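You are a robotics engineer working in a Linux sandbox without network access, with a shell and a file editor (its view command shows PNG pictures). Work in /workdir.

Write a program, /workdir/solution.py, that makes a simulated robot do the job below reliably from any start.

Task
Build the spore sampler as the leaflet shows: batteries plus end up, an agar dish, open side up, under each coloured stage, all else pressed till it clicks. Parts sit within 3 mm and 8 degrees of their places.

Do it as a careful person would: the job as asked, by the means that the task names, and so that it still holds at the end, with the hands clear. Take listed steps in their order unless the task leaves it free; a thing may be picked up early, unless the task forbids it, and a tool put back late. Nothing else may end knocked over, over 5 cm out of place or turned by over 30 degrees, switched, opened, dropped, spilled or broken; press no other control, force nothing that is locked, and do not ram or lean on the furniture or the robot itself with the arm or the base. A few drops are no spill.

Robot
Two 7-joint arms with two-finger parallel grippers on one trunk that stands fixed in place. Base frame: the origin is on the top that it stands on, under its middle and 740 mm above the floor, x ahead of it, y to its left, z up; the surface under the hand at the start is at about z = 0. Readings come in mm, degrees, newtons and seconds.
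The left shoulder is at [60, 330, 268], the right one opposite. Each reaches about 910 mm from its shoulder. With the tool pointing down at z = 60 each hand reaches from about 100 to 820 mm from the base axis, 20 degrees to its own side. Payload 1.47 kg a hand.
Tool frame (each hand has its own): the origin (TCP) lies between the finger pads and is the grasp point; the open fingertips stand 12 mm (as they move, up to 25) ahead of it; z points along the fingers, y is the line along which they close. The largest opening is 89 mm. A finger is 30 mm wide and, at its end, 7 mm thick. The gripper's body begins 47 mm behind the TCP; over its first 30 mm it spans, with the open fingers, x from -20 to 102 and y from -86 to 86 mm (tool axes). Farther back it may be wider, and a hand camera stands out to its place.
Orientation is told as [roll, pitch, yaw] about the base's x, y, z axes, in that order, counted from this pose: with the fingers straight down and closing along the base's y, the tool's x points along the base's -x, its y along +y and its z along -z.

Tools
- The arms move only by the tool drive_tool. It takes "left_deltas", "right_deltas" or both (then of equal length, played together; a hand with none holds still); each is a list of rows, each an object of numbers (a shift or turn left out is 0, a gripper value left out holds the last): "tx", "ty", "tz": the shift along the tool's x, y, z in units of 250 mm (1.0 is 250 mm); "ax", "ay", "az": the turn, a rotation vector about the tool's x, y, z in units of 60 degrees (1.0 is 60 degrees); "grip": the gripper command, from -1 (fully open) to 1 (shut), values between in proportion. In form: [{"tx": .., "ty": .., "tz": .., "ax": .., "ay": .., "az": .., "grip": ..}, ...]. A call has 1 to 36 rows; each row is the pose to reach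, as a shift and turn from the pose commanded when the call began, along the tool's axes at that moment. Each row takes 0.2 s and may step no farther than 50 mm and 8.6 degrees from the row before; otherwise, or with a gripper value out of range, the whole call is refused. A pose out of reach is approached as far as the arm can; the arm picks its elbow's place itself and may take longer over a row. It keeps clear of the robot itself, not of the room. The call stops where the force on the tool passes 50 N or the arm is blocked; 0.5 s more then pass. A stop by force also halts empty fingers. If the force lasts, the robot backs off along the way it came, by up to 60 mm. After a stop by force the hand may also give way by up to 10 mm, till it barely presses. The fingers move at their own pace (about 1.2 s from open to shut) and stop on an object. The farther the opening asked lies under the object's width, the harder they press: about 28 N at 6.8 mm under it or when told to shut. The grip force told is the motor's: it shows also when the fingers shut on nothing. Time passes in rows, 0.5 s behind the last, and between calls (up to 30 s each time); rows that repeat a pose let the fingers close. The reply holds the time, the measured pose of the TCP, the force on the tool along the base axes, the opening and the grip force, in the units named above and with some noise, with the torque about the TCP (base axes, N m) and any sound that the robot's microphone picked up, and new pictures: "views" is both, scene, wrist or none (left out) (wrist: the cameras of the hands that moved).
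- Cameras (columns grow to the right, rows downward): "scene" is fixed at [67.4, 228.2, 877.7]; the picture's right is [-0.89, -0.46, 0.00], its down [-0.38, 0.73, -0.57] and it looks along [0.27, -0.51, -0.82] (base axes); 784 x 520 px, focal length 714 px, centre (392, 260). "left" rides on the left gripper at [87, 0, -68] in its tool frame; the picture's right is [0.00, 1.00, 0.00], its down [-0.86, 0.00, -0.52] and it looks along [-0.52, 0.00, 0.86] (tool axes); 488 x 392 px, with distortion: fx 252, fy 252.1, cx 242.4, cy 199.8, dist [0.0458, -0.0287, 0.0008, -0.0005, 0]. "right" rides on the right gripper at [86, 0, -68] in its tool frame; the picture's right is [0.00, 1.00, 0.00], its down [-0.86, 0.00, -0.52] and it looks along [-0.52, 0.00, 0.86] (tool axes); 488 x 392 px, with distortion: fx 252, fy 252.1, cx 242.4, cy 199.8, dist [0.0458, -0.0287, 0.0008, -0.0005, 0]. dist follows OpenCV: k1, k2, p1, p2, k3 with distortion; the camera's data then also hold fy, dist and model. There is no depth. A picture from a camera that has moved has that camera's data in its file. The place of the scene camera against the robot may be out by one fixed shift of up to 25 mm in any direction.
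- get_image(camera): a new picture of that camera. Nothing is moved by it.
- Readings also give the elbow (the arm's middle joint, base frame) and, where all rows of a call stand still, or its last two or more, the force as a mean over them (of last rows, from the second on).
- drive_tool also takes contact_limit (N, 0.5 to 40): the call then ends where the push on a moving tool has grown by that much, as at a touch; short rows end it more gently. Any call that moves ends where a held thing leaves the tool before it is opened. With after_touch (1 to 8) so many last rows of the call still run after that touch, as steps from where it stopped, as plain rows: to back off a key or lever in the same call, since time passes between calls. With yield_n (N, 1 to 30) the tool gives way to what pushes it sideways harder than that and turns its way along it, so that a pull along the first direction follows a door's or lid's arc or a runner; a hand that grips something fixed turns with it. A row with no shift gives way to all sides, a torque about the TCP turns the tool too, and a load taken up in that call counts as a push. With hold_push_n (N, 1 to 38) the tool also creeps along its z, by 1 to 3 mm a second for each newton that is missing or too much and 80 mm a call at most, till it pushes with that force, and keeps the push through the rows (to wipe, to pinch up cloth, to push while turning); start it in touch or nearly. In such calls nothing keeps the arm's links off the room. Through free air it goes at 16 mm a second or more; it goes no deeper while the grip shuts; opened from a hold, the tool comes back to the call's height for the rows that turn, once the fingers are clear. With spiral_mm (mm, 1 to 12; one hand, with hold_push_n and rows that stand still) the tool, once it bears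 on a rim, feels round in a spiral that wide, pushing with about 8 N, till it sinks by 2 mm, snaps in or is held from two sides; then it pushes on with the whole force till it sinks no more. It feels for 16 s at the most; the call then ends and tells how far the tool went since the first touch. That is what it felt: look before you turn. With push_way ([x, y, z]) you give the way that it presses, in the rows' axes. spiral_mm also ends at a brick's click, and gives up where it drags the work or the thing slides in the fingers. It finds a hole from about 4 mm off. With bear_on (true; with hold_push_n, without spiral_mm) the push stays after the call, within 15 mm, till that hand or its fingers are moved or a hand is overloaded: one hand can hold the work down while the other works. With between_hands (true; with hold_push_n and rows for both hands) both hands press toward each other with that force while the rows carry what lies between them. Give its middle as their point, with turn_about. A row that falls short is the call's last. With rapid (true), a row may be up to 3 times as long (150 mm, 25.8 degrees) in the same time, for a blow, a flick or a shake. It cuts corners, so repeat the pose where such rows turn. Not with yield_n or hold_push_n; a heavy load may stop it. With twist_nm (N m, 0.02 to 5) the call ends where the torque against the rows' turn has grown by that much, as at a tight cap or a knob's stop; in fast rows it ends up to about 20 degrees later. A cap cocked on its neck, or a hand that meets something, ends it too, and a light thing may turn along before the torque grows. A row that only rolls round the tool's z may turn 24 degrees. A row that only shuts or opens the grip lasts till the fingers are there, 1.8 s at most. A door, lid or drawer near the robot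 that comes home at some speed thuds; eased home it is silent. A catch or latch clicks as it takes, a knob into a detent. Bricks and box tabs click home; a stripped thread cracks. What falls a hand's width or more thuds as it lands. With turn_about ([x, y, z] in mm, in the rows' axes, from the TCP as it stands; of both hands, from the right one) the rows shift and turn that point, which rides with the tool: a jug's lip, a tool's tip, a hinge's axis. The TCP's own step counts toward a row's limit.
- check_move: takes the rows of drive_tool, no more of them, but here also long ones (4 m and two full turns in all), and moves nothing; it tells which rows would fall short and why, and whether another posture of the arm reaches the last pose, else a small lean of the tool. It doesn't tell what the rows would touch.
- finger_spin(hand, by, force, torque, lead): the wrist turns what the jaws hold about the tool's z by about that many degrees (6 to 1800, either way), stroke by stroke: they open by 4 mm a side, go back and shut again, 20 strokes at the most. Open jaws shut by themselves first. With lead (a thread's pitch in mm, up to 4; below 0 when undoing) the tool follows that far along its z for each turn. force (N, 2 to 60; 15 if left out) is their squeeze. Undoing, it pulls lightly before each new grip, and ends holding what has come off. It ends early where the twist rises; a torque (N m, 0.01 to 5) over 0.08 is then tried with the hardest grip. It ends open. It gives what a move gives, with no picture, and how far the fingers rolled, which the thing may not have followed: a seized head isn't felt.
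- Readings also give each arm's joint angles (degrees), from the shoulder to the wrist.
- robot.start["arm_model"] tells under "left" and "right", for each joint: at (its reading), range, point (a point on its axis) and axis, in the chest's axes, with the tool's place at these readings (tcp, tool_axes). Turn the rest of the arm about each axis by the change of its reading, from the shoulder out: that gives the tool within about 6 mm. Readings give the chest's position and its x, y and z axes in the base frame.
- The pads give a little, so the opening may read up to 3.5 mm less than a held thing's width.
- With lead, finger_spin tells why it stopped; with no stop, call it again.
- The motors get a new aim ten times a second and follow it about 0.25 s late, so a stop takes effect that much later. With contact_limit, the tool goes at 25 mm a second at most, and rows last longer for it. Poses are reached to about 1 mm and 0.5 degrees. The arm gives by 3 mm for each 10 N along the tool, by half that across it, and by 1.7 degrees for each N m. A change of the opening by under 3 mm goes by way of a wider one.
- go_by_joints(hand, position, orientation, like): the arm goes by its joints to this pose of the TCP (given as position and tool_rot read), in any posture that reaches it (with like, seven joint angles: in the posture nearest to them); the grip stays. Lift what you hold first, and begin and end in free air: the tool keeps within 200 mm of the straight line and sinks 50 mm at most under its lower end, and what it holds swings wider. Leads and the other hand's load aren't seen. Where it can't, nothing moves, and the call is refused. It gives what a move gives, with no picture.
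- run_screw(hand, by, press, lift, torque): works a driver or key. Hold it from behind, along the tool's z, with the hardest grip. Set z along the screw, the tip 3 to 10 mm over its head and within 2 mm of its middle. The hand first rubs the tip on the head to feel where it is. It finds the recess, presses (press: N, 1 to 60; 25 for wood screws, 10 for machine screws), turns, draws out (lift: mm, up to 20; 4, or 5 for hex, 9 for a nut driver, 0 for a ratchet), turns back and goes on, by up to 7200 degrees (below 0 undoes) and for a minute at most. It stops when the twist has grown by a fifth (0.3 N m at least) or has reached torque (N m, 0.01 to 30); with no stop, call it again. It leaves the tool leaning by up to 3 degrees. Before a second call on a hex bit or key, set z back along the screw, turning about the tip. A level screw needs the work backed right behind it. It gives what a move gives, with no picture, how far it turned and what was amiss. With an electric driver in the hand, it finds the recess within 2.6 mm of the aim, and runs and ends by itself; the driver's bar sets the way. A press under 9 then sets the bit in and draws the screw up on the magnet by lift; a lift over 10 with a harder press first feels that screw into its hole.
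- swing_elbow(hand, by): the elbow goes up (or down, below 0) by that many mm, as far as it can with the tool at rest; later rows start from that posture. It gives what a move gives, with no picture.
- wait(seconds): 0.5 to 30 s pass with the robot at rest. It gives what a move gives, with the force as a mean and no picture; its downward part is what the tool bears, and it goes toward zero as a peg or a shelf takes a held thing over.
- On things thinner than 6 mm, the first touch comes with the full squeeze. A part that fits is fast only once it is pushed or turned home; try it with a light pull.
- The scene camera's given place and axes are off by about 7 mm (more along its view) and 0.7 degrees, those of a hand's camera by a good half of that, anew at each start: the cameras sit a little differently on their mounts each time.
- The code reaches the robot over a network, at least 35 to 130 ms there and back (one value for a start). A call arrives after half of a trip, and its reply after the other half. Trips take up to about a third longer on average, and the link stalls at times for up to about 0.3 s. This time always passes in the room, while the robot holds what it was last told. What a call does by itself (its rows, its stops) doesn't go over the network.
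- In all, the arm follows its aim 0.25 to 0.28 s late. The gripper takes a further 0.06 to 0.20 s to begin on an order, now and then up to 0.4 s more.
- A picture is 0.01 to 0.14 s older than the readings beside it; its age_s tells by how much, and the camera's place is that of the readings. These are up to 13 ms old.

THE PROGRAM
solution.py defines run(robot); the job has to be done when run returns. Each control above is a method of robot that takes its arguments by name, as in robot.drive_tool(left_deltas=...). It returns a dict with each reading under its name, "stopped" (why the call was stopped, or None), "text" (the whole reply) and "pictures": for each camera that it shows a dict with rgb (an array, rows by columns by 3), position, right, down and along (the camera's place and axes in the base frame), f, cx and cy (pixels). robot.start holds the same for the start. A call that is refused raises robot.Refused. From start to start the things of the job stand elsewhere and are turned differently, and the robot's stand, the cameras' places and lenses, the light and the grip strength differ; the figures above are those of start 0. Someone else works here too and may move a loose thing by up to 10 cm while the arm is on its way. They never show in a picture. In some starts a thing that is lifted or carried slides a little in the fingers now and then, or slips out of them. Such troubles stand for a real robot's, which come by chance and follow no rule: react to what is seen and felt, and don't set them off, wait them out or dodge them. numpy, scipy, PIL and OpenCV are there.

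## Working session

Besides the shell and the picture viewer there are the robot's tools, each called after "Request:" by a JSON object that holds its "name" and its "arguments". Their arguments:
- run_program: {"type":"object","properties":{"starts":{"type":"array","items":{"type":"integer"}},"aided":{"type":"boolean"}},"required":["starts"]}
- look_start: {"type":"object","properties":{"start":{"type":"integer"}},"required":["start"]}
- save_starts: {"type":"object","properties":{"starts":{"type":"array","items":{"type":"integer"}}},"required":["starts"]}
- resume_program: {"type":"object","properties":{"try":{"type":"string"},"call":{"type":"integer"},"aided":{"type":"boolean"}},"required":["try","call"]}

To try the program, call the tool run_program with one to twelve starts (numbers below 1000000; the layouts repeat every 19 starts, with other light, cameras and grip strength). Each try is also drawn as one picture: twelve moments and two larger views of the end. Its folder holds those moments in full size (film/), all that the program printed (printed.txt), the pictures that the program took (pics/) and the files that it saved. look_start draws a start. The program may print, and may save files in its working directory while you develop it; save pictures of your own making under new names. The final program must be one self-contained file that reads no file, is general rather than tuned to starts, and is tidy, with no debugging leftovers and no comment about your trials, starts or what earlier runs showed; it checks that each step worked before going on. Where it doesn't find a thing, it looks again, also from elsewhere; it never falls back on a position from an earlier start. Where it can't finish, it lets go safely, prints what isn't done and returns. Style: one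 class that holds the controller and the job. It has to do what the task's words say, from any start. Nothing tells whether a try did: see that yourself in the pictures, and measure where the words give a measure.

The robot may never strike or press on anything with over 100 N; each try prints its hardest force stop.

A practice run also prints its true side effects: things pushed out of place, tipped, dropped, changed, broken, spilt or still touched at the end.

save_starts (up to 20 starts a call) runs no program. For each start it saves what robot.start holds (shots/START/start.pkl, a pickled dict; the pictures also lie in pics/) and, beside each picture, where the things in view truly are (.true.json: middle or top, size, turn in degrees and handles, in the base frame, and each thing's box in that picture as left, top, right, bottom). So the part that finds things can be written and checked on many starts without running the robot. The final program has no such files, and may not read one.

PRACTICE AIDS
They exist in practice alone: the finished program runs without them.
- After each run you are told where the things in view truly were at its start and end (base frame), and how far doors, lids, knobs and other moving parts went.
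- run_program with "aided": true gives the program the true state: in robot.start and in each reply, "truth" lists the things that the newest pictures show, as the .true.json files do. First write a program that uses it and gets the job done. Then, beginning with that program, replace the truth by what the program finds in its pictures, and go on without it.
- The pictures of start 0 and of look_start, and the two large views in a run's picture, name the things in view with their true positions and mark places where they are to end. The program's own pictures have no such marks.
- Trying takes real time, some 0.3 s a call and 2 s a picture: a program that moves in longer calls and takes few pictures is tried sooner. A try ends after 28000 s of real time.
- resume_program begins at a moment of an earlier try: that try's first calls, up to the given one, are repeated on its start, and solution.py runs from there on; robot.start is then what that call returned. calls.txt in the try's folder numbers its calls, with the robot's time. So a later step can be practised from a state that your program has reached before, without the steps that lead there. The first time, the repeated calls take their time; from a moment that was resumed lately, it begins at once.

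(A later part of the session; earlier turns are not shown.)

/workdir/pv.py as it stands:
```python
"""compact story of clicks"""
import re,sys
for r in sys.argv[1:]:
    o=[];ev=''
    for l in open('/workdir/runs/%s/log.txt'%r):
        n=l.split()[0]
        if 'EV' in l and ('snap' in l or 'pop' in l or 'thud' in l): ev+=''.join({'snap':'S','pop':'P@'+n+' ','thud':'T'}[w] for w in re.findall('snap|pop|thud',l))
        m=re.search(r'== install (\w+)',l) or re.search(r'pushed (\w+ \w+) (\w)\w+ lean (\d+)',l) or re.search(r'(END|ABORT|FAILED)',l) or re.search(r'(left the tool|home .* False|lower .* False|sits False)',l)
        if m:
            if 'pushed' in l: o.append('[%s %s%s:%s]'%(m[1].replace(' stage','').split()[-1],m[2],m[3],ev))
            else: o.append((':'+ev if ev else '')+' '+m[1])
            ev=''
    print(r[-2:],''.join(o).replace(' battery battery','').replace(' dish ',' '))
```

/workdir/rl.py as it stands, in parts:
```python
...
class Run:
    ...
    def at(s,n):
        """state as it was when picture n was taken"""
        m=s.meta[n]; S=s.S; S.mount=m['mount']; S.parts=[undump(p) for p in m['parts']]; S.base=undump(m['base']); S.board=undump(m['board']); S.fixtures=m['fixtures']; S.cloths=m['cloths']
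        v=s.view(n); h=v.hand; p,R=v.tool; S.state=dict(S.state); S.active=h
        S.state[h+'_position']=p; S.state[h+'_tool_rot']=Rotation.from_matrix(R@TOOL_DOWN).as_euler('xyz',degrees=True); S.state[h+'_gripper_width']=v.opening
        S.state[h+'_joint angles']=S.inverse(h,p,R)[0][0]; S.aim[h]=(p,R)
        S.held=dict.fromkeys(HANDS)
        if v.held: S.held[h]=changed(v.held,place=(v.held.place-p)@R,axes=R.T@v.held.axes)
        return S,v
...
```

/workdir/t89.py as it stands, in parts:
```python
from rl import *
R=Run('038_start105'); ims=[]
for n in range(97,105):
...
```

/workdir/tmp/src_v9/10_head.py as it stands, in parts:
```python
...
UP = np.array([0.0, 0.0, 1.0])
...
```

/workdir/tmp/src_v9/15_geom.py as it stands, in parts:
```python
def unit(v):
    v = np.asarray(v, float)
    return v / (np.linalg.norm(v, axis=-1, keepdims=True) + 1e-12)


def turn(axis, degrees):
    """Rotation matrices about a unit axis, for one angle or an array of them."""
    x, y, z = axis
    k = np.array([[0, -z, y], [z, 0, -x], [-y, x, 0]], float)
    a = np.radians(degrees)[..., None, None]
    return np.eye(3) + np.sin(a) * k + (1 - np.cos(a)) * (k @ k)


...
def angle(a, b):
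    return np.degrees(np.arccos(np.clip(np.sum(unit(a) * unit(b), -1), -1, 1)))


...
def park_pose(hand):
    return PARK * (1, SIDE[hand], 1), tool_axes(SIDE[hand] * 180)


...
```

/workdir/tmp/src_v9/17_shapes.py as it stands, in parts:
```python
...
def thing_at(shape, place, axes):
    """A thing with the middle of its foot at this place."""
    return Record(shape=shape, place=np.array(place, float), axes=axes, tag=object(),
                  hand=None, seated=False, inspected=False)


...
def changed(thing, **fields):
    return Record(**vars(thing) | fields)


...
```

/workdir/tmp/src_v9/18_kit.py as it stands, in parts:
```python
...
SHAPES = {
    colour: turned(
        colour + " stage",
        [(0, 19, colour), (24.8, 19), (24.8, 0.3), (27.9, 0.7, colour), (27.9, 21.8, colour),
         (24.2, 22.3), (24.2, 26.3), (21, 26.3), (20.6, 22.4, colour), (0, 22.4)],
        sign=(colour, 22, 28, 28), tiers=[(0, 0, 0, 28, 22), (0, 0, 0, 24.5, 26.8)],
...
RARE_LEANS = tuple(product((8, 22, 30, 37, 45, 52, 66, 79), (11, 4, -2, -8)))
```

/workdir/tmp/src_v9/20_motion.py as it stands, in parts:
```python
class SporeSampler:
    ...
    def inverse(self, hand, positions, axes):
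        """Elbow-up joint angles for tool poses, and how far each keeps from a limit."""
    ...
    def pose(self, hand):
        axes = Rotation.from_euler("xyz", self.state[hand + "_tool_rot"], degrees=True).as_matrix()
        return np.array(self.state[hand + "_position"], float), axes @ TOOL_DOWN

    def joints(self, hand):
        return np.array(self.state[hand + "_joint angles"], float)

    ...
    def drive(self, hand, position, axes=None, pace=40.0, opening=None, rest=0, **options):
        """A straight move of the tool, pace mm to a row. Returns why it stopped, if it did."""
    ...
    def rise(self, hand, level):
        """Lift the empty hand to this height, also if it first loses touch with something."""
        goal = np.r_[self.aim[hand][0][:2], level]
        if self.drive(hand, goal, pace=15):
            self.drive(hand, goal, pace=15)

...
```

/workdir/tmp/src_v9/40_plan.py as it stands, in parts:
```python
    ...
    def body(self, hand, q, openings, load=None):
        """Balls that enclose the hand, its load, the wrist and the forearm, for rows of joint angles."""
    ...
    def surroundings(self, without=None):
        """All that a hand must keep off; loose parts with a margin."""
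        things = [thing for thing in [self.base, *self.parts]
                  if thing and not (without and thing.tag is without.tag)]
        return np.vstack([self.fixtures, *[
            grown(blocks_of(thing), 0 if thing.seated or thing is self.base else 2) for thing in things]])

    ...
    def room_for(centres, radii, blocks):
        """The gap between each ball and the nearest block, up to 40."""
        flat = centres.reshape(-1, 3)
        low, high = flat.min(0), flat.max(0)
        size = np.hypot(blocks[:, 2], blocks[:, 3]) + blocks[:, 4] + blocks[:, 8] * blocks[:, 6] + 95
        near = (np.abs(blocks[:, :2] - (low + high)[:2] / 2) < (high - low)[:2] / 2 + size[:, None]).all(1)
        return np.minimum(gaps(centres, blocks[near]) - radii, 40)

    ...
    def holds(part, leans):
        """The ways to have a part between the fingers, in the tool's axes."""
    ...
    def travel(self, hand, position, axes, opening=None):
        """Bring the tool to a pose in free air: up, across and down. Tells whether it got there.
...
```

View /workdir/tmp/a.png

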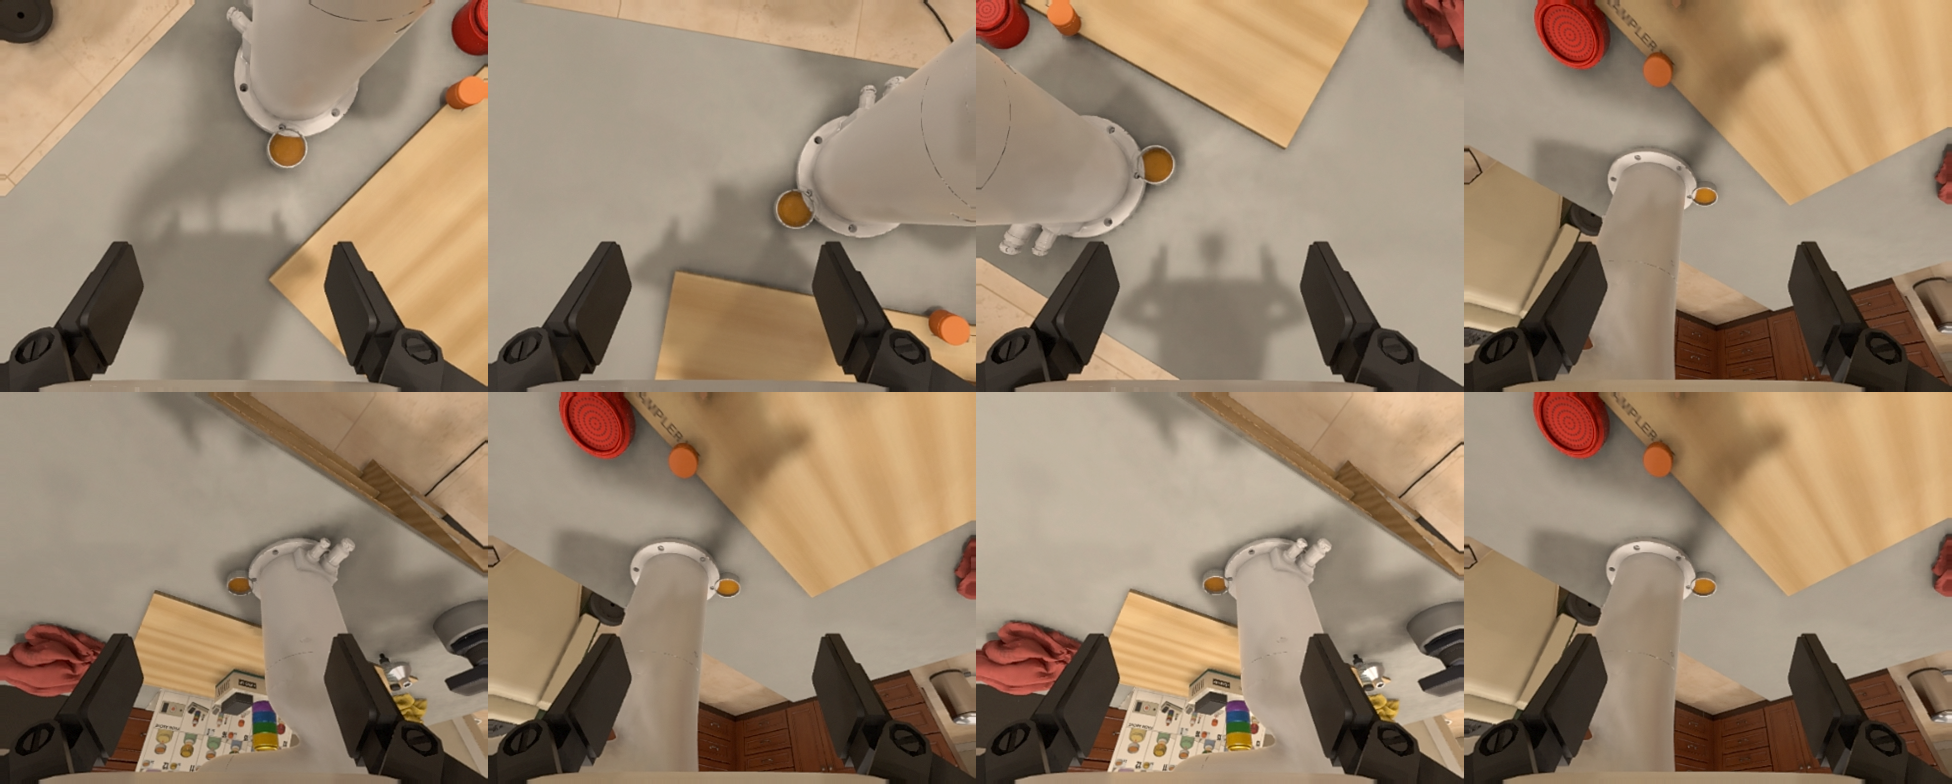

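```bash
cd /workdir; sed -n '/^def hand_balls/,/^$/p' src/*.py; cat > t90.py <<'E'
from rl import *
R=Run('038_start105'); S,v=R.at(100)
part=changed(thing_at(SHAPES['dish'],np.array([107.4,-389.2,0]),np.eye(3)),inspected=True); S.parts.append(part)
h='right'; out=[]
for hold in S.holds(part,RARE_LEANS):
    turns=np.arange(0,360,7.5); axes=part.axes@turn(UP,turns)@hold.axes.T; pos=part.place-axes@hold.place
    q,l=S.inverse(h,pos,axes); q2,l2=S.inverse(h,pos+80*UP,axes); c,r=S.body(h,q,[46]); c2,_=S.body(h,q2,[46])
    arm=S.room_for(c,r,S.parked['left']); arm2=S.room_for(c2,r,S.parked['left']); sur=S.room_for(c,r,S.surroundings(part)); fl=(c[...,2]-r).min(1)
    sc=np.where((l>1),arm.min(1),-99); i=sc.argmax()
    out.append((sc[i],'lean %.0f hold %s cost %.0f | arm %.1f@%d hover %.1f sur %.1f floor %.1f lim %.0f/%.0f pos %s'%(angle(axes[i][:,2],-UP),hold.place,hold.cost,arm[i].min(),arm[i].argmin(),arm2[i].min(),sur[i].min(),fl[i],l[i],l2[i],pos[i])))
for s,t in sorted(out,reverse=True)[:14]: print(t)
E
python3 t90.py
```

```text
--
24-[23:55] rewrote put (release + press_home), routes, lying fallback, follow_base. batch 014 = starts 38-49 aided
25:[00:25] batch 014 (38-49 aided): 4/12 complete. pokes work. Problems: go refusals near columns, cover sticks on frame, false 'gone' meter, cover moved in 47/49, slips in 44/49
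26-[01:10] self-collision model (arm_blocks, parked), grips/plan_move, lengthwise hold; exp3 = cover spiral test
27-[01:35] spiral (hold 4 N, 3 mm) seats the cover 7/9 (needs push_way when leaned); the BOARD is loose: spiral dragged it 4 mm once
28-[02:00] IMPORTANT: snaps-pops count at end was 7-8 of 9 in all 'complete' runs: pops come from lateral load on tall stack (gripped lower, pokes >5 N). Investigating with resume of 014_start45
def hand_balls(opening):
    """Balls that enclose the hand at this opening: x, y, z in the tool's axes, and radius."""
    tip, y = fingertip(opening), opening / 2
    knuckle = (0, np.interp(opening, (0, 26, 56, 89), (42, 54, 66, 76)),
               np.interp(opening, (0, 26, 56, 89), (-42, -43, -52, -66)))
    rods = [((-14, y + 1, tip - 1), (14, y + 1, tip - 1), 1, 5),
            ((-14, y + 6, tip - 1), (14, y + 6, tip - 1), 1, 5),
            ((-11, y + 4, tip - 10), (11, y + 4, tip - 10), 4, 3),
            ((-8, y + 7, tip - 22), (8, y + 7, tip - 22), 7.5, 2),
            ((-8, y + 8, tip - 36), (8, y + 8, tip - 36), 8.5, 2),
            ((0, y + 17, tip - 48), knuckle, 12, 3), (knuckle, (0, 42, -95), 12, 3),
            ((0, 12, -67), (0, 36, -67), 22, 2), ((0, 16, -108), (0, 16, -108), 36, 1),
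            ((15, 6, -52), (15, 30, -52), 8, 3), ((-15, 6, -52), (-15, 30, -52), 8, 3)]
    rods += [(np.multiply(a, (1, -1, 1)), np.multiply(b, (1, -1, 1)), r, n) for a, b, r, n in rods]
    rods += [((-39, 0, -92), (-39, 0, -110), 21, 2), ((91, 0, -80), (50, 0, -112), 23, 3),
             ((0, 0, -150), (0, 0, -270), 43, 4)]
    return np.vstack([np.c_[np.linspace(a, b, n), np.full(n, r)] for a, b, r, n in rods])

lean 79 hold [18.    0.   21.62] cost 12 | arm -9.1@0 hover -3.4 sur 8.0 floor -75.3 lim 41/37 pos [ 116.29 -404.6    21.8 ]
lean 66 hold [17.66  0.   24.15] cost 11 | arm -13.3@0 hover -7.8 sur 4.9 floor -47.6 lim 31/29 pos [ 114.84 -402.08   25.95]
lean 45 hold [11.77  0.   30.74] cost 12 | arm -14.3@0 hover -8.9 sur 3.4 floor -0.7 lim 15/17 pos [ 114.11 -400.82   30.06]
lean 37 hold [ 9.74  0.   31.06] cost 10 | arm -15.7@0 hover -10.3 sur 0.4 floor 3.5 lim 8/12 pos [ 112.86 -398.65   30.67]
lean 52 hold [16.2   0.   26.49] cost 9 | arm -17.2@0 hover -11.8 sur 1.5 floor -16.4 lim 20/20 pos [ 112.85 -398.64   29.08]
lean 45 hold [18.45  0.   30.42] cost 8 | arm -18.9@0 hover -13.7 sur 1.2 floor 3.8 lim 14/16 pos [ 111.63 -396.53   34.56]
lean 45 hold [15.27  0.   27.24] cost 8 | arm -18.9@0 hover -13.7 sur 0.1 floor -0.7 lim 14/16 pos [ 111.63 -396.53   30.06]
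lean 30 hold [ 8.11  0.   30.83] cost 8 | arm -19.5@77 hover -7.9 sur -6.3 floor 3.6 lim 2/7 pos [ 112.51 -395.86   30.76]
lean 37 hold [16.91  0.   31.29] cost 7 | arm -20.9@0 hover -15.7 sur -0.8 floor 8.0 lim 7/11 pos [ 110.06 -393.81   35.17]
lean 37 hold [14.21  0.   27.7 ] cost 8 | arm -20.9@0 hover -15.7 sur -1.4 floor 3.5 lim 7/11 pos [ 110.06 -393.81   30.67]
lean 37 hold [-9.74  0.   31.06] cost 10 | arm -27.8@66 hover -27.8 sur -12.9 floor 3.5 lim 2/6 pos [ 105.98 -400.02   30.67]
lean 37 hold [-14.21   0.    27.7 ] cost 8 | arm -30.9@66 hover -30.9 sur -15.9 floor 3.5 lim 2/6 pos [ 106.71 -394.48   30.67]
lean 45 hold [-15.27   0.    27.24] cost 8 | arm -32.5@44 hover -30.7 sur -15.8 floor 3.5 lim 1/6 pos [ 104.16 -397.02   30.06]
lean 45 hold [-11.77   0.    30.74] cost 12 | arm -32.5@44 hover -28.5 sur -13.6 floor 3.5 lim 2/7 pos [ 100.69 -400.82   30.06]
```

```bash
cd /workdir && cat > x9.py <<'E'

class Exp(Dev):
    def build(s):
        h='right'; part=changed(thing_at(SHAPES['dish'],np.array([107.0,-389.5,0]),np.eye(3)),inspected=True); s.parts.append(part)
        out=unit((part.place-s.arms[h].shoulder)*(1,1,0))
        for lean in ((45,11),(45,4),(37,11)):
            best=None
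            for hold in s.holds(part,[lean]):
                axes=part.axes@turn(UP,np.arange(0,360,2.5))@hold.axes.T; pos=part.place-axes@hold.place
                i=np.argmin(axes[:,:,2]@out)
                if axes[i][2,0]>0: best=pos[i],axes[i]
            if not best: print(lean,'none'); continue
            p,A=best
            print(lean,p,s.travel(h,p+50*out+80*UP,A,46)); print(s.drive(h,p+50*out),s.pose(h)[0]-p-50*out)
            rows=[dict(zip(('tx','ty','tz'),((-d*out)@A/250).tolist())) for d in range(20,54,3)]
            print(s.robot.check_move(right_deltas=rows)['text'][:600])
            s.rise(h,120)
E
python3 mkres.py 038_start105 99 x9.py
```

```text
call 437
```

Request:
{"name": "resume_program", "arguments": {"try": "038_start105", "call": 437}}

```text
start 105: the program ran to its end; ended at 626 s after 11 calls; force stops 0; side effects: none; picture: runs/039_start105/film.png
truly, at the start (base frame, mm): sampler base middle [393.0, -180.0, 35.0], turned -90.0 degrees; agar dish middle [344.0, -550.0, 8.0], turned -88.0 degrees; agar dish middle [459.0, -366.0, 17.0], turned -94.0 degrees; agar dish middle [225.0, -376.0, 17.0], turned -141.0 degrees; agar dish middle [492.0, -272.0, 17.0], turned 163.0 degrees; sampler battery middle [281.0, -315.0, 34.0], turned -178.0 degrees; sampler battery middle [394.0, -460.0, 34.0], turned 18.0 degrees; purple jet stage middle [397.0, -12.0, 23.0], turned -126.0 degrees; blue jet stage middle [468.0, 105.0, 23.0], turned -90.0 degrees; green jet stage middle [260.0, -114.0, 23.0], turned 112.0 degrees; yellow jet stage middle [378.0, 105.0, 23.0], turned -90.0 degrees; red jet stage middle [158.0, -160.0, 14.0], turned -67.0 degrees; inlet cone middle [175.0, 45.0, 26.0], turned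 -131.0 degrees; dust cap middle [191.0, -230.0, 17.0], turned 69.0 degrees; flow meter middle [155.0, -27.0, 38.0], turned -58.0 degrees; battery cover middle [373.0, -374.0, 20.0], turned 65.0 degrees
truly, at the end (base frame, mm): sampler base middle [393.0, -180.0, 35.0], turned -90.0 degrees; agar dish middle [394.0, -175.0, 85.0], turned -63.0 degrees; agar dish middle [394.0, -174.0, 63.0], turned 178.0 degrees; agar dish middle [106.0, -459.0, 8.0], turned -35.0 degrees; purple jet stage middle [393.0, -175.0, 69.0], turned -141.0 degrees; blue jet stage middle [393.0, -175.0, 91.0], turned -122.0 degrees; green jet stage middle [393.0, -175.0, 113.0], turned 127.0 degrees; yellow jet stage middle [393.0, -175.0, 135.0], turned -120.0 degrees; red jet stage middle [158.0, -160.0, 14.0], turned -67.0 degrees; inlet cone middle [174.0, 45.0, 26.0], turned -131.0 degrees; dust cap middle [191.0, -230.0, 17.0], turned 69.0 degrees; flow meter middle [155.0, -27.0, 38.0], turned -58.0 degrees; battery cover middle [393.0, -246.0, 66.0], turned 90.0 degrees; red long-sleeved top middle [450.0, -598.0, 28.0]; spore sampler parts board middle [358.0, -180.0, 13.0], turned -90.0 degrees
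(45, 11) [ 112.2 -396.2   30.1] False
fell short [-24.4 -15.9  38.9]
right hand would fall short: row 1, 2, 3, 4, 5, 6, 7, 8, 9, 10, 11, 12 (row 1: the arm would meet the robot's body; short by 20.0 mm and 0.0 degrees; no clear posture reaches the last pose from here; it does with the tool turned by [21.0, 12.0, 17.0] degrees about the base axes)
(45, 4) [ 115.2 -400.1   30.1] False
fell short [-27.7 -11.8  70.7]
right hand would fall short: row 1, 2, 3, 4, 5, 6, 7, 8, 9, 10, 11, 12 (row 1: the arm would meet the robot's body; short by 20.0 mm and 0.0 degrees; no clear posture reaches the last pose from here; it does with the tool turned by [21.0, 12.0, 17.0] degrees about the base axes)
(37, 11) [ 110.2 -393.7   30.7] False
fell short [-22.2 -18.1  86.7]
right hand would fall short: row 1, 2, 3, 4, 5, 6, 7, 8, 9, 10, 11, 12 (row 1: the arm would meet the robot's body; short by 20.0 mm and 0.0 degrees; no clear posture reaches the last pose from here; it does with the tool turned by [11.0, 6.0, 9.0] degrees about the base axes)
```

```bash
cd /workdir && cat runs/039_start105/log.txt | cut -c1-250; cat > t91.py <<'E'
from rl import *
R=Run('038_start105'); S,v=R.at(99); s=S; h='right'; o='left'
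S.state[o+'_joint angles']=S.inverse(o,*park_pose(o))[0][0]
part=changed(thing_at(SHAPES['dish'],np.array([107.0,-389.5,0]),np.eye(3)),inspected=True); s.parts.append(part)
out=unit((part.place-s.arms[h].shoulder)*(1,1,0))
for hold in s.holds(part,[(45,11)]):
    axes=part.axes@turn(UP,np.arange(0,360,2.5))@hold.axes.T; pos=part.place-axes@hold.place
    i=np.argmin(axes[:,:,2]@out); p,A=pos[i],axes[i]; print(hold.place,A[2,0],p)
    q,l=S.inverse(h,p+50*out+80*UP,A); c,r=S.body(h,q,[88]); print(q,l,S.room_for(c,r,S.parked[o]).min(),S.room_for(c,r,S.surroundings()).min())
print(S.joints(h),S.aim[h][0])
E
python3 t91.py
```

```text
0 0s travel False right [65.2, -483.1, 153.8] -> [143.1, -435.5, 110.1] cpu 0.1
1 617s   fell short [-24.4, -15.9, 38.9]  body; short by 11.0 mm and 0.0 degrees)
right joints allow a turn about the tool's z of: [0.0, -30.0]
chest position: [0.0, 0.1, 267.8]
chest axes: [[1.0, 0.0, 0.0], [0.0, 1.0, 0.0], [0.0, 0.0, 1.0]]
2 618s   fell short [-0.4, 0.1, -19.1] s body; short by 7.0 mm and 0.0 degrees)
right joints allow a turn about the tool's z of: [0.0, -30.0]
chest position: [0.0, 0.1, 267.8]
chest axes: [[1.0, 0.0, 0.0], [0.0, 1.0, 0.0], [0.0, 0.0, 1.0]]
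3 619s   fell short [-0.3, 0.2, -19.2]  body; short by 10.0 mm and 0.0 degrees)
right joints allow a turn about the tool's z of: [0.0, -30.0]
chest position: [0.0, 0.1, 267.8]
chest axes: [[1.0, 0.0, 0.0], [0.0, 1.0, 0.0], [0.0, 0.0, 1.0]]
3 619s travel False right [118.4, -451.2, 100.8] -> [146.1, -439.4, 110.1] cpu 0.1
4 620s   fell short [-27.7, -11.8, 70.7]  body; short by 39.0 mm and 0.0 degrees)
right joints allow a turn about the tool's z of: [0.0, -30.0]
chest position: [0.0, 0.1, 267.8]
chest axes: [[1.0, 0.0, 0.0], [0.0, 1.0, 0.0], [0.0, 0.0, 1.0]]
5 621s   fell short [-0.3, 0.3, -15.0] s body; short by 5.0 mm and 0.0 degrees)
right joints allow a turn about the tool's z of: [0.0, -20.0]
chest position: [0.0, 0.1, 267.8]
chest axes: [[1.0, 0.0, 0.0], [0.0, 1.0, 0.0], [0.0, 0.0, 1.0]]
6 624s travel False right [118.4, -451.2, 120.0] -> [141.2, -433.0, 110.7] cpu 0.1
7 625s   fell short [-22.2, -18.1, 86.7]  body; short by 29.0 mm and 0.0 degrees)
right joints allow a turn about the tool's z of: [0.0, -30.0]
chest position: [0.0, 0.1, 267.8]
chest axes: [[1.0, 0.0, 0.0], [0.0, 1.0, 0.0], [0.0, 0.0, 1.0]]
[18.45  0.   30.42] -0.7071067811865475 [ 112.15 -396.21   34.56]
[[-52.18 -13.4    0.   155.41   0.23  82.99   0.2 ]] [25.59] 40.0 40.0
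[-18.45   0.    30.42] 0.7071067811865475 [ 112.15 -396.21   34.56]
[[ -52.18  -13.4     0.    155.41    0.22   82.99 -179.8 ]] [-4.8] 31.585121154785156 40.0
[15.27  0.   27.24] -0.7071067811865475 [ 112.15 -396.21   30.06]
[[-52.18 -12.65   0.   155.66   0.23  82.     0.2 ]] [25.34] 40.0 40.0
[-15.27   0.    27.24] 0.7071067811865475 [ 112.15 -396.21   30.06]
[[ -52.18  -12.65    0.    155.66    0.22   82.   -179.81]] [-4.81] 31.584815979003906 40.0
[-117.14  -37.07    0.    163.03   18.18   84.9  -153.66] [  65.4 -482.9  153.7]
```

```bash
cd /workdir && sed -i 's/if axes\[i\]\[2,0\]>0: best=pos\[i\],axes\[i\]/if axes[i][2,0]<0 and not best: best=pos[i],axes[i]/' x9.py && python3 mkres.py 038_start105 99 x9.py
```

```text
call 437
```

Request:
{"name": "resume_program", "arguments": {"try": "038_start105", "call": 437}}

```text
start 105: the program ran to its end; ended at 636 s after 18 calls; force stops 0; side effects: none; picture: runs/040_start105/film.png
truly, at the start (base frame, mm): sampler base middle [393.0, -180.0, 35.0], turned -90.0 degrees; agar dish middle [344.0, -550.0, 8.0], turned -88.0 degrees; agar dish middle [459.0, -366.0, 17.0], turned -94.0 degrees; agar dish middle [225.0, -376.0, 17.0], turned -141.0 degrees; agar dish middle [492.0, -272.0, 17.0], turned 163.0 degrees; sampler battery middle [281.0, -315.0, 34.0], turned -178.0 degrees; sampler battery middle [394.0, -460.0, 34.0], turned 18.0 degrees; purple jet stage middle [397.0, -12.0, 23.0], turned -126.0 degrees; blue jet stage middle [468.0, 105.0, 23.0], turned -90.0 degrees; green jet stage middle [260.0, -114.0, 23.0], turned 112.0 degrees; yellow jet stage middle [378.0, 105.0, 23.0], turned -90.0 degrees; red jet stage middle [158.0, -160.0, 14.0], turned -67.0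 degrees; inlet cone middle [175.0, 45.0, 26.0], turned -131.0 degrees; dust cap middle [191.0, -230.0, 17.0], turned 69.0 degrees; flow meter middle [155.0, -27.0, 38.0], turned -58.0 degrees; battery cover middle [373.0, -374.0, 20.0], turned 65.0 degrees
truly, at the end (base frame, mm): sampler base middle [393.0, -180.0, 35.0], turned -90.0 degrees; agar dish middle [111.0, -456.0, 8.0], turned -45.0 degrees; purple jet stage middle [393.0, -175.0, 69.0], turned -141.0 degrees; blue jet stage middle [393.0, -175.0, 91.0], turned -122.0 degrees; green jet stage middle [393.0, -175.0, 113.0], turned 127.0 degrees; yellow jet stage middle [393.0, -175.0, 135.0], turned -120.0 degrees; red jet stage middle [158.0, -160.0, 14.0], turned -67.0 degrees; inlet cone middle [174.0, 45.0, 26.0], turned -131.0 degrees; dust cap middle [191.0, -230.0, 17.0], turned 69.0 degrees; flow meter middle [155.0, -27.0, 38.0], turned -58.0 degrees; battery cover middle [393.0, -246.0, 66.0], turned 90.0 degrees; spore sampler parts board middle [358.0, -180.0, 13.0], turned -90.0 degrees; red long-sleeved top middle [450.0, -598.0, 28.0]
(45, 11) [ 112.2 -396.2   34.6] True
None [0.9 2.3 2.9]
right hand would fall short: row 7, 8, 9, 10, 11, 12 (row 7: the arm would meet the robot's body; short by 4.0 mm and 0.0 degrees; no clear posture reaches the last pose from here)
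(45, 4) [ 115.2 -400.1   30.1] True
None [ 0.9 -0.4  3.2]
right hand would fall short: row 10, 11, 12 (row 10: the arm would meet the robot's body; short by 3.0 mm and 0.0 degrees; no clear posture reaches the last pose from here)
(37, 11) [ 110.2 -393.7   35.2] True
None [ 0.3 -1.3  2. ]
right hand would fall short: row 7, 8, 9, 10, 11, 12 (row 7: the arm would meet the robot's body; short by 4.0 mm and 0.0 degrees; no clear posture reaches the last pose from here)
```

```bash
cd /workdir && python3 pv.py $(ls runs | grep ^038); awk '$1>=420 && $1<=450' runs/038_start97/log.txt | cut -c1-170; grep -A22 "== install cover" runs/038_start98/log.txt | cut -c1-190
```

```text
00  cover:S purple:S blue:S green:S yellow:S dish[purple r45:P@589 S] red:S cone:S cap[purple l60:P@759 SS] meter:S END
01  battery left the tool battery cover:S purple:S blue:S green:S yellow:S red:S cone:S cap:S meter:S END
02  cover:S purple:S blue:S green:S yellow:S red:S cone:S cap:S meter:S END
03  cover:S purple:S blue:S green:S yellow:S red:S cone:S cap[purple r60:SP@614 S] meter:S END
04  cover:S purple:S blue left the tool:S green:S yellow:S red:S cone:S cap[purple r60:P@673 SS] meter:S END
05  cover:S purple:S blue:S green:S yellow:S FAILED END
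06  cover:S purple:S blue:S green:S yellow:S red:S cone:S cap:S meter:S END
95  cover:S purple:S blue:S green:S yellow:S dish[purple r60:P@487 S] red:S cone:S cap:S meter:S END
96  cover:S purple:S blue:S green:S yellow:S red:S cone:S cap:S meter:S END
97  cover:S purple:S blue:S green:S yellow:S dish[purple l60:P@457 S] red:S cone[purple r60:SP@562 P@562 SS] cap[purple r60:SP@635 P@636 SS] meter:S END
98  cover lower battery cover False:S purple:S blue:S green:S yellow:S red:S cone:S cap:S meter:S END
99  cover:S purple:S blue:S green:S yellow:S dish[purple r60:P@539 S] red:S cone:S cap:S meter:S END
425 547s GO refused left [128.5, -250.1, 140.0] it found no way there; nothing moved
428 549s GO refused left [128.5, -250.1, 144.0] it found no way there; nothing moved
430 551s GO refused left [128.5, -250.1, 140.0] it found no way there; nothing moved
433 553s GO refused left [128.5, -250.1, 144.0] it found no way there; nothing moved
433 553s travel False left [248.5, -250.1, 180.0] -> [128.5, -250.1, 114.0] cpu 0.2
433 553s plan agar dish [127.5, -251.1, 0.0] tilt 0 left cost 23.8 lean 15/15 w 39 open 51 seat True cpu 0.3
437 559s   sight v91 agar dish [127.7, -251.0, -0.0] tilt 0.0 like 0.66 match 0.87  moved [0.2, 0.1, -0.0]
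439 560s   sight v92 agar dish [128.1, -248.2, -0.0] tilt 0.0 like 0.55 match 0.55  moved [0.4, 2.8, -0.0]
443 565s   grip True w 37.5 at [129.9, -247.6, 33.7]
444 565s   gripped v93 agar dish [129.4, -249.6, 1.4] tilt 0.0 like 0.55 match 0.55  change [-1.4, 0.0, -1.1] appears [-2.0, 0.0, 2.5] 0.3 deg
449 571s   held v94 agar dish [392.7, -75.2, 222.2] tilt 0.1 like 0.55 match 0.55  change [0.0, 0.0, 0.0] 0.0 deg
132 203s == install cover
132 203s seek [182.2, -137.1, 19.2] {'cover': 1}
141 217s   found [44, 47] battery cover [184.1, -136.6, 9.3] tilt 10.4 like 0.75 match 0.90  cpu 1
141 217s seek done {}
141 217s plan battery cover [184.1, -136.6, 9.3] tilt 10 left cost 6.8 lean 0/10 w 43 open 55 seat True cpu 0.5
144 222s   sight v48 battery cover [183.6, -136.7, 9.3] tilt 10.4 like 0.64 match 0.92  moved [-0.5, -0.1, -0.0]
146 223s   sight v49 battery cover [183.6, -136.6, 9.3] tilt 10.4 like 0.67 match 0.76  moved [-0.0, 0.1, -0.0]
152 231s   grip True w 43.4 at [178.9, -138.2, 35.7]
153 231s   gripped v50 battery cover [183.6, -137.9, 8.8] tilt 10.4 like 0.67 match 0.76  change [0.4, 0.0, 0.4] appears [-0.7, 0.1, 0.6] 1.6 deg
157 235s   held v51 battery cover [393.7, -45.9, 135.2] tilt 0.1 like 0.67 match 0.76  change [0.0, 0.0, 0.0] 0.0 deg
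157 235s   sight v51 base [393.2, 20.0, 9.0] tilt 0.1 like 0.70 match 0.93  moved [-0.0, 0.1, -0.1]
161 240s   held v52 battery cover [393.1, -46.3, 65.8] tilt 0.2 like 0.67 match 0.76  change [0.0, 0.0, 0.0] 0.0 deg
164 244s   EV None | stopped in row 6 (left hand): the force on the tool changed by as much as was asked; the commanded pose now li w 43.4
167 247s   EV None | stopped in row 3 (left hand): the force on the tool changed by as much as was asked; the commanded pose now li w 43.4
169 258s   spiral None None
171 260s   EV None | stopped in row 3 (left hand): the force on the tool changed by as much as was asked; the commanded pose now li w 43.4
173 262s   lower battery cover False from [-0.1, -0.4, 11.1] to [-2.7, 6.9, 6.2] F [-0.2, 0.0, 0.2] un 1
176 265s   held v53 battery cover [392.6, -45.9, 135.1] tilt 0.1 like 0.67 match 0.76  change [0.0, 0.0, 0.0] 0.0 deg
176 265s   sight v53 base [393.3, 20.2, 8.9] tilt 0.1 like 0.70 match 0.93  moved [0.1, 0.2, -0.1]
180 270s   held v54 battery cover [394.1, -46.6, 66.2] tilt 0.1 like 0.67 match 0.76  change [0.0, 0.0, 0.0] 0.0 deg
183 274s   EV None | stopped in row 5 (left hand): the force on the tool changed by as much as was asked; the commanded pose now li w 42.9
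185 276s   EV None | stopped in row 3 (left hand): the force on the tool changed by as much as was asked; the commanded pose now li w 42.9
187 284s   EV snap | stopped in row 1 (left hand): it sank and bears again, or is held from two sides; the commanded pose is now th w 42.9
```

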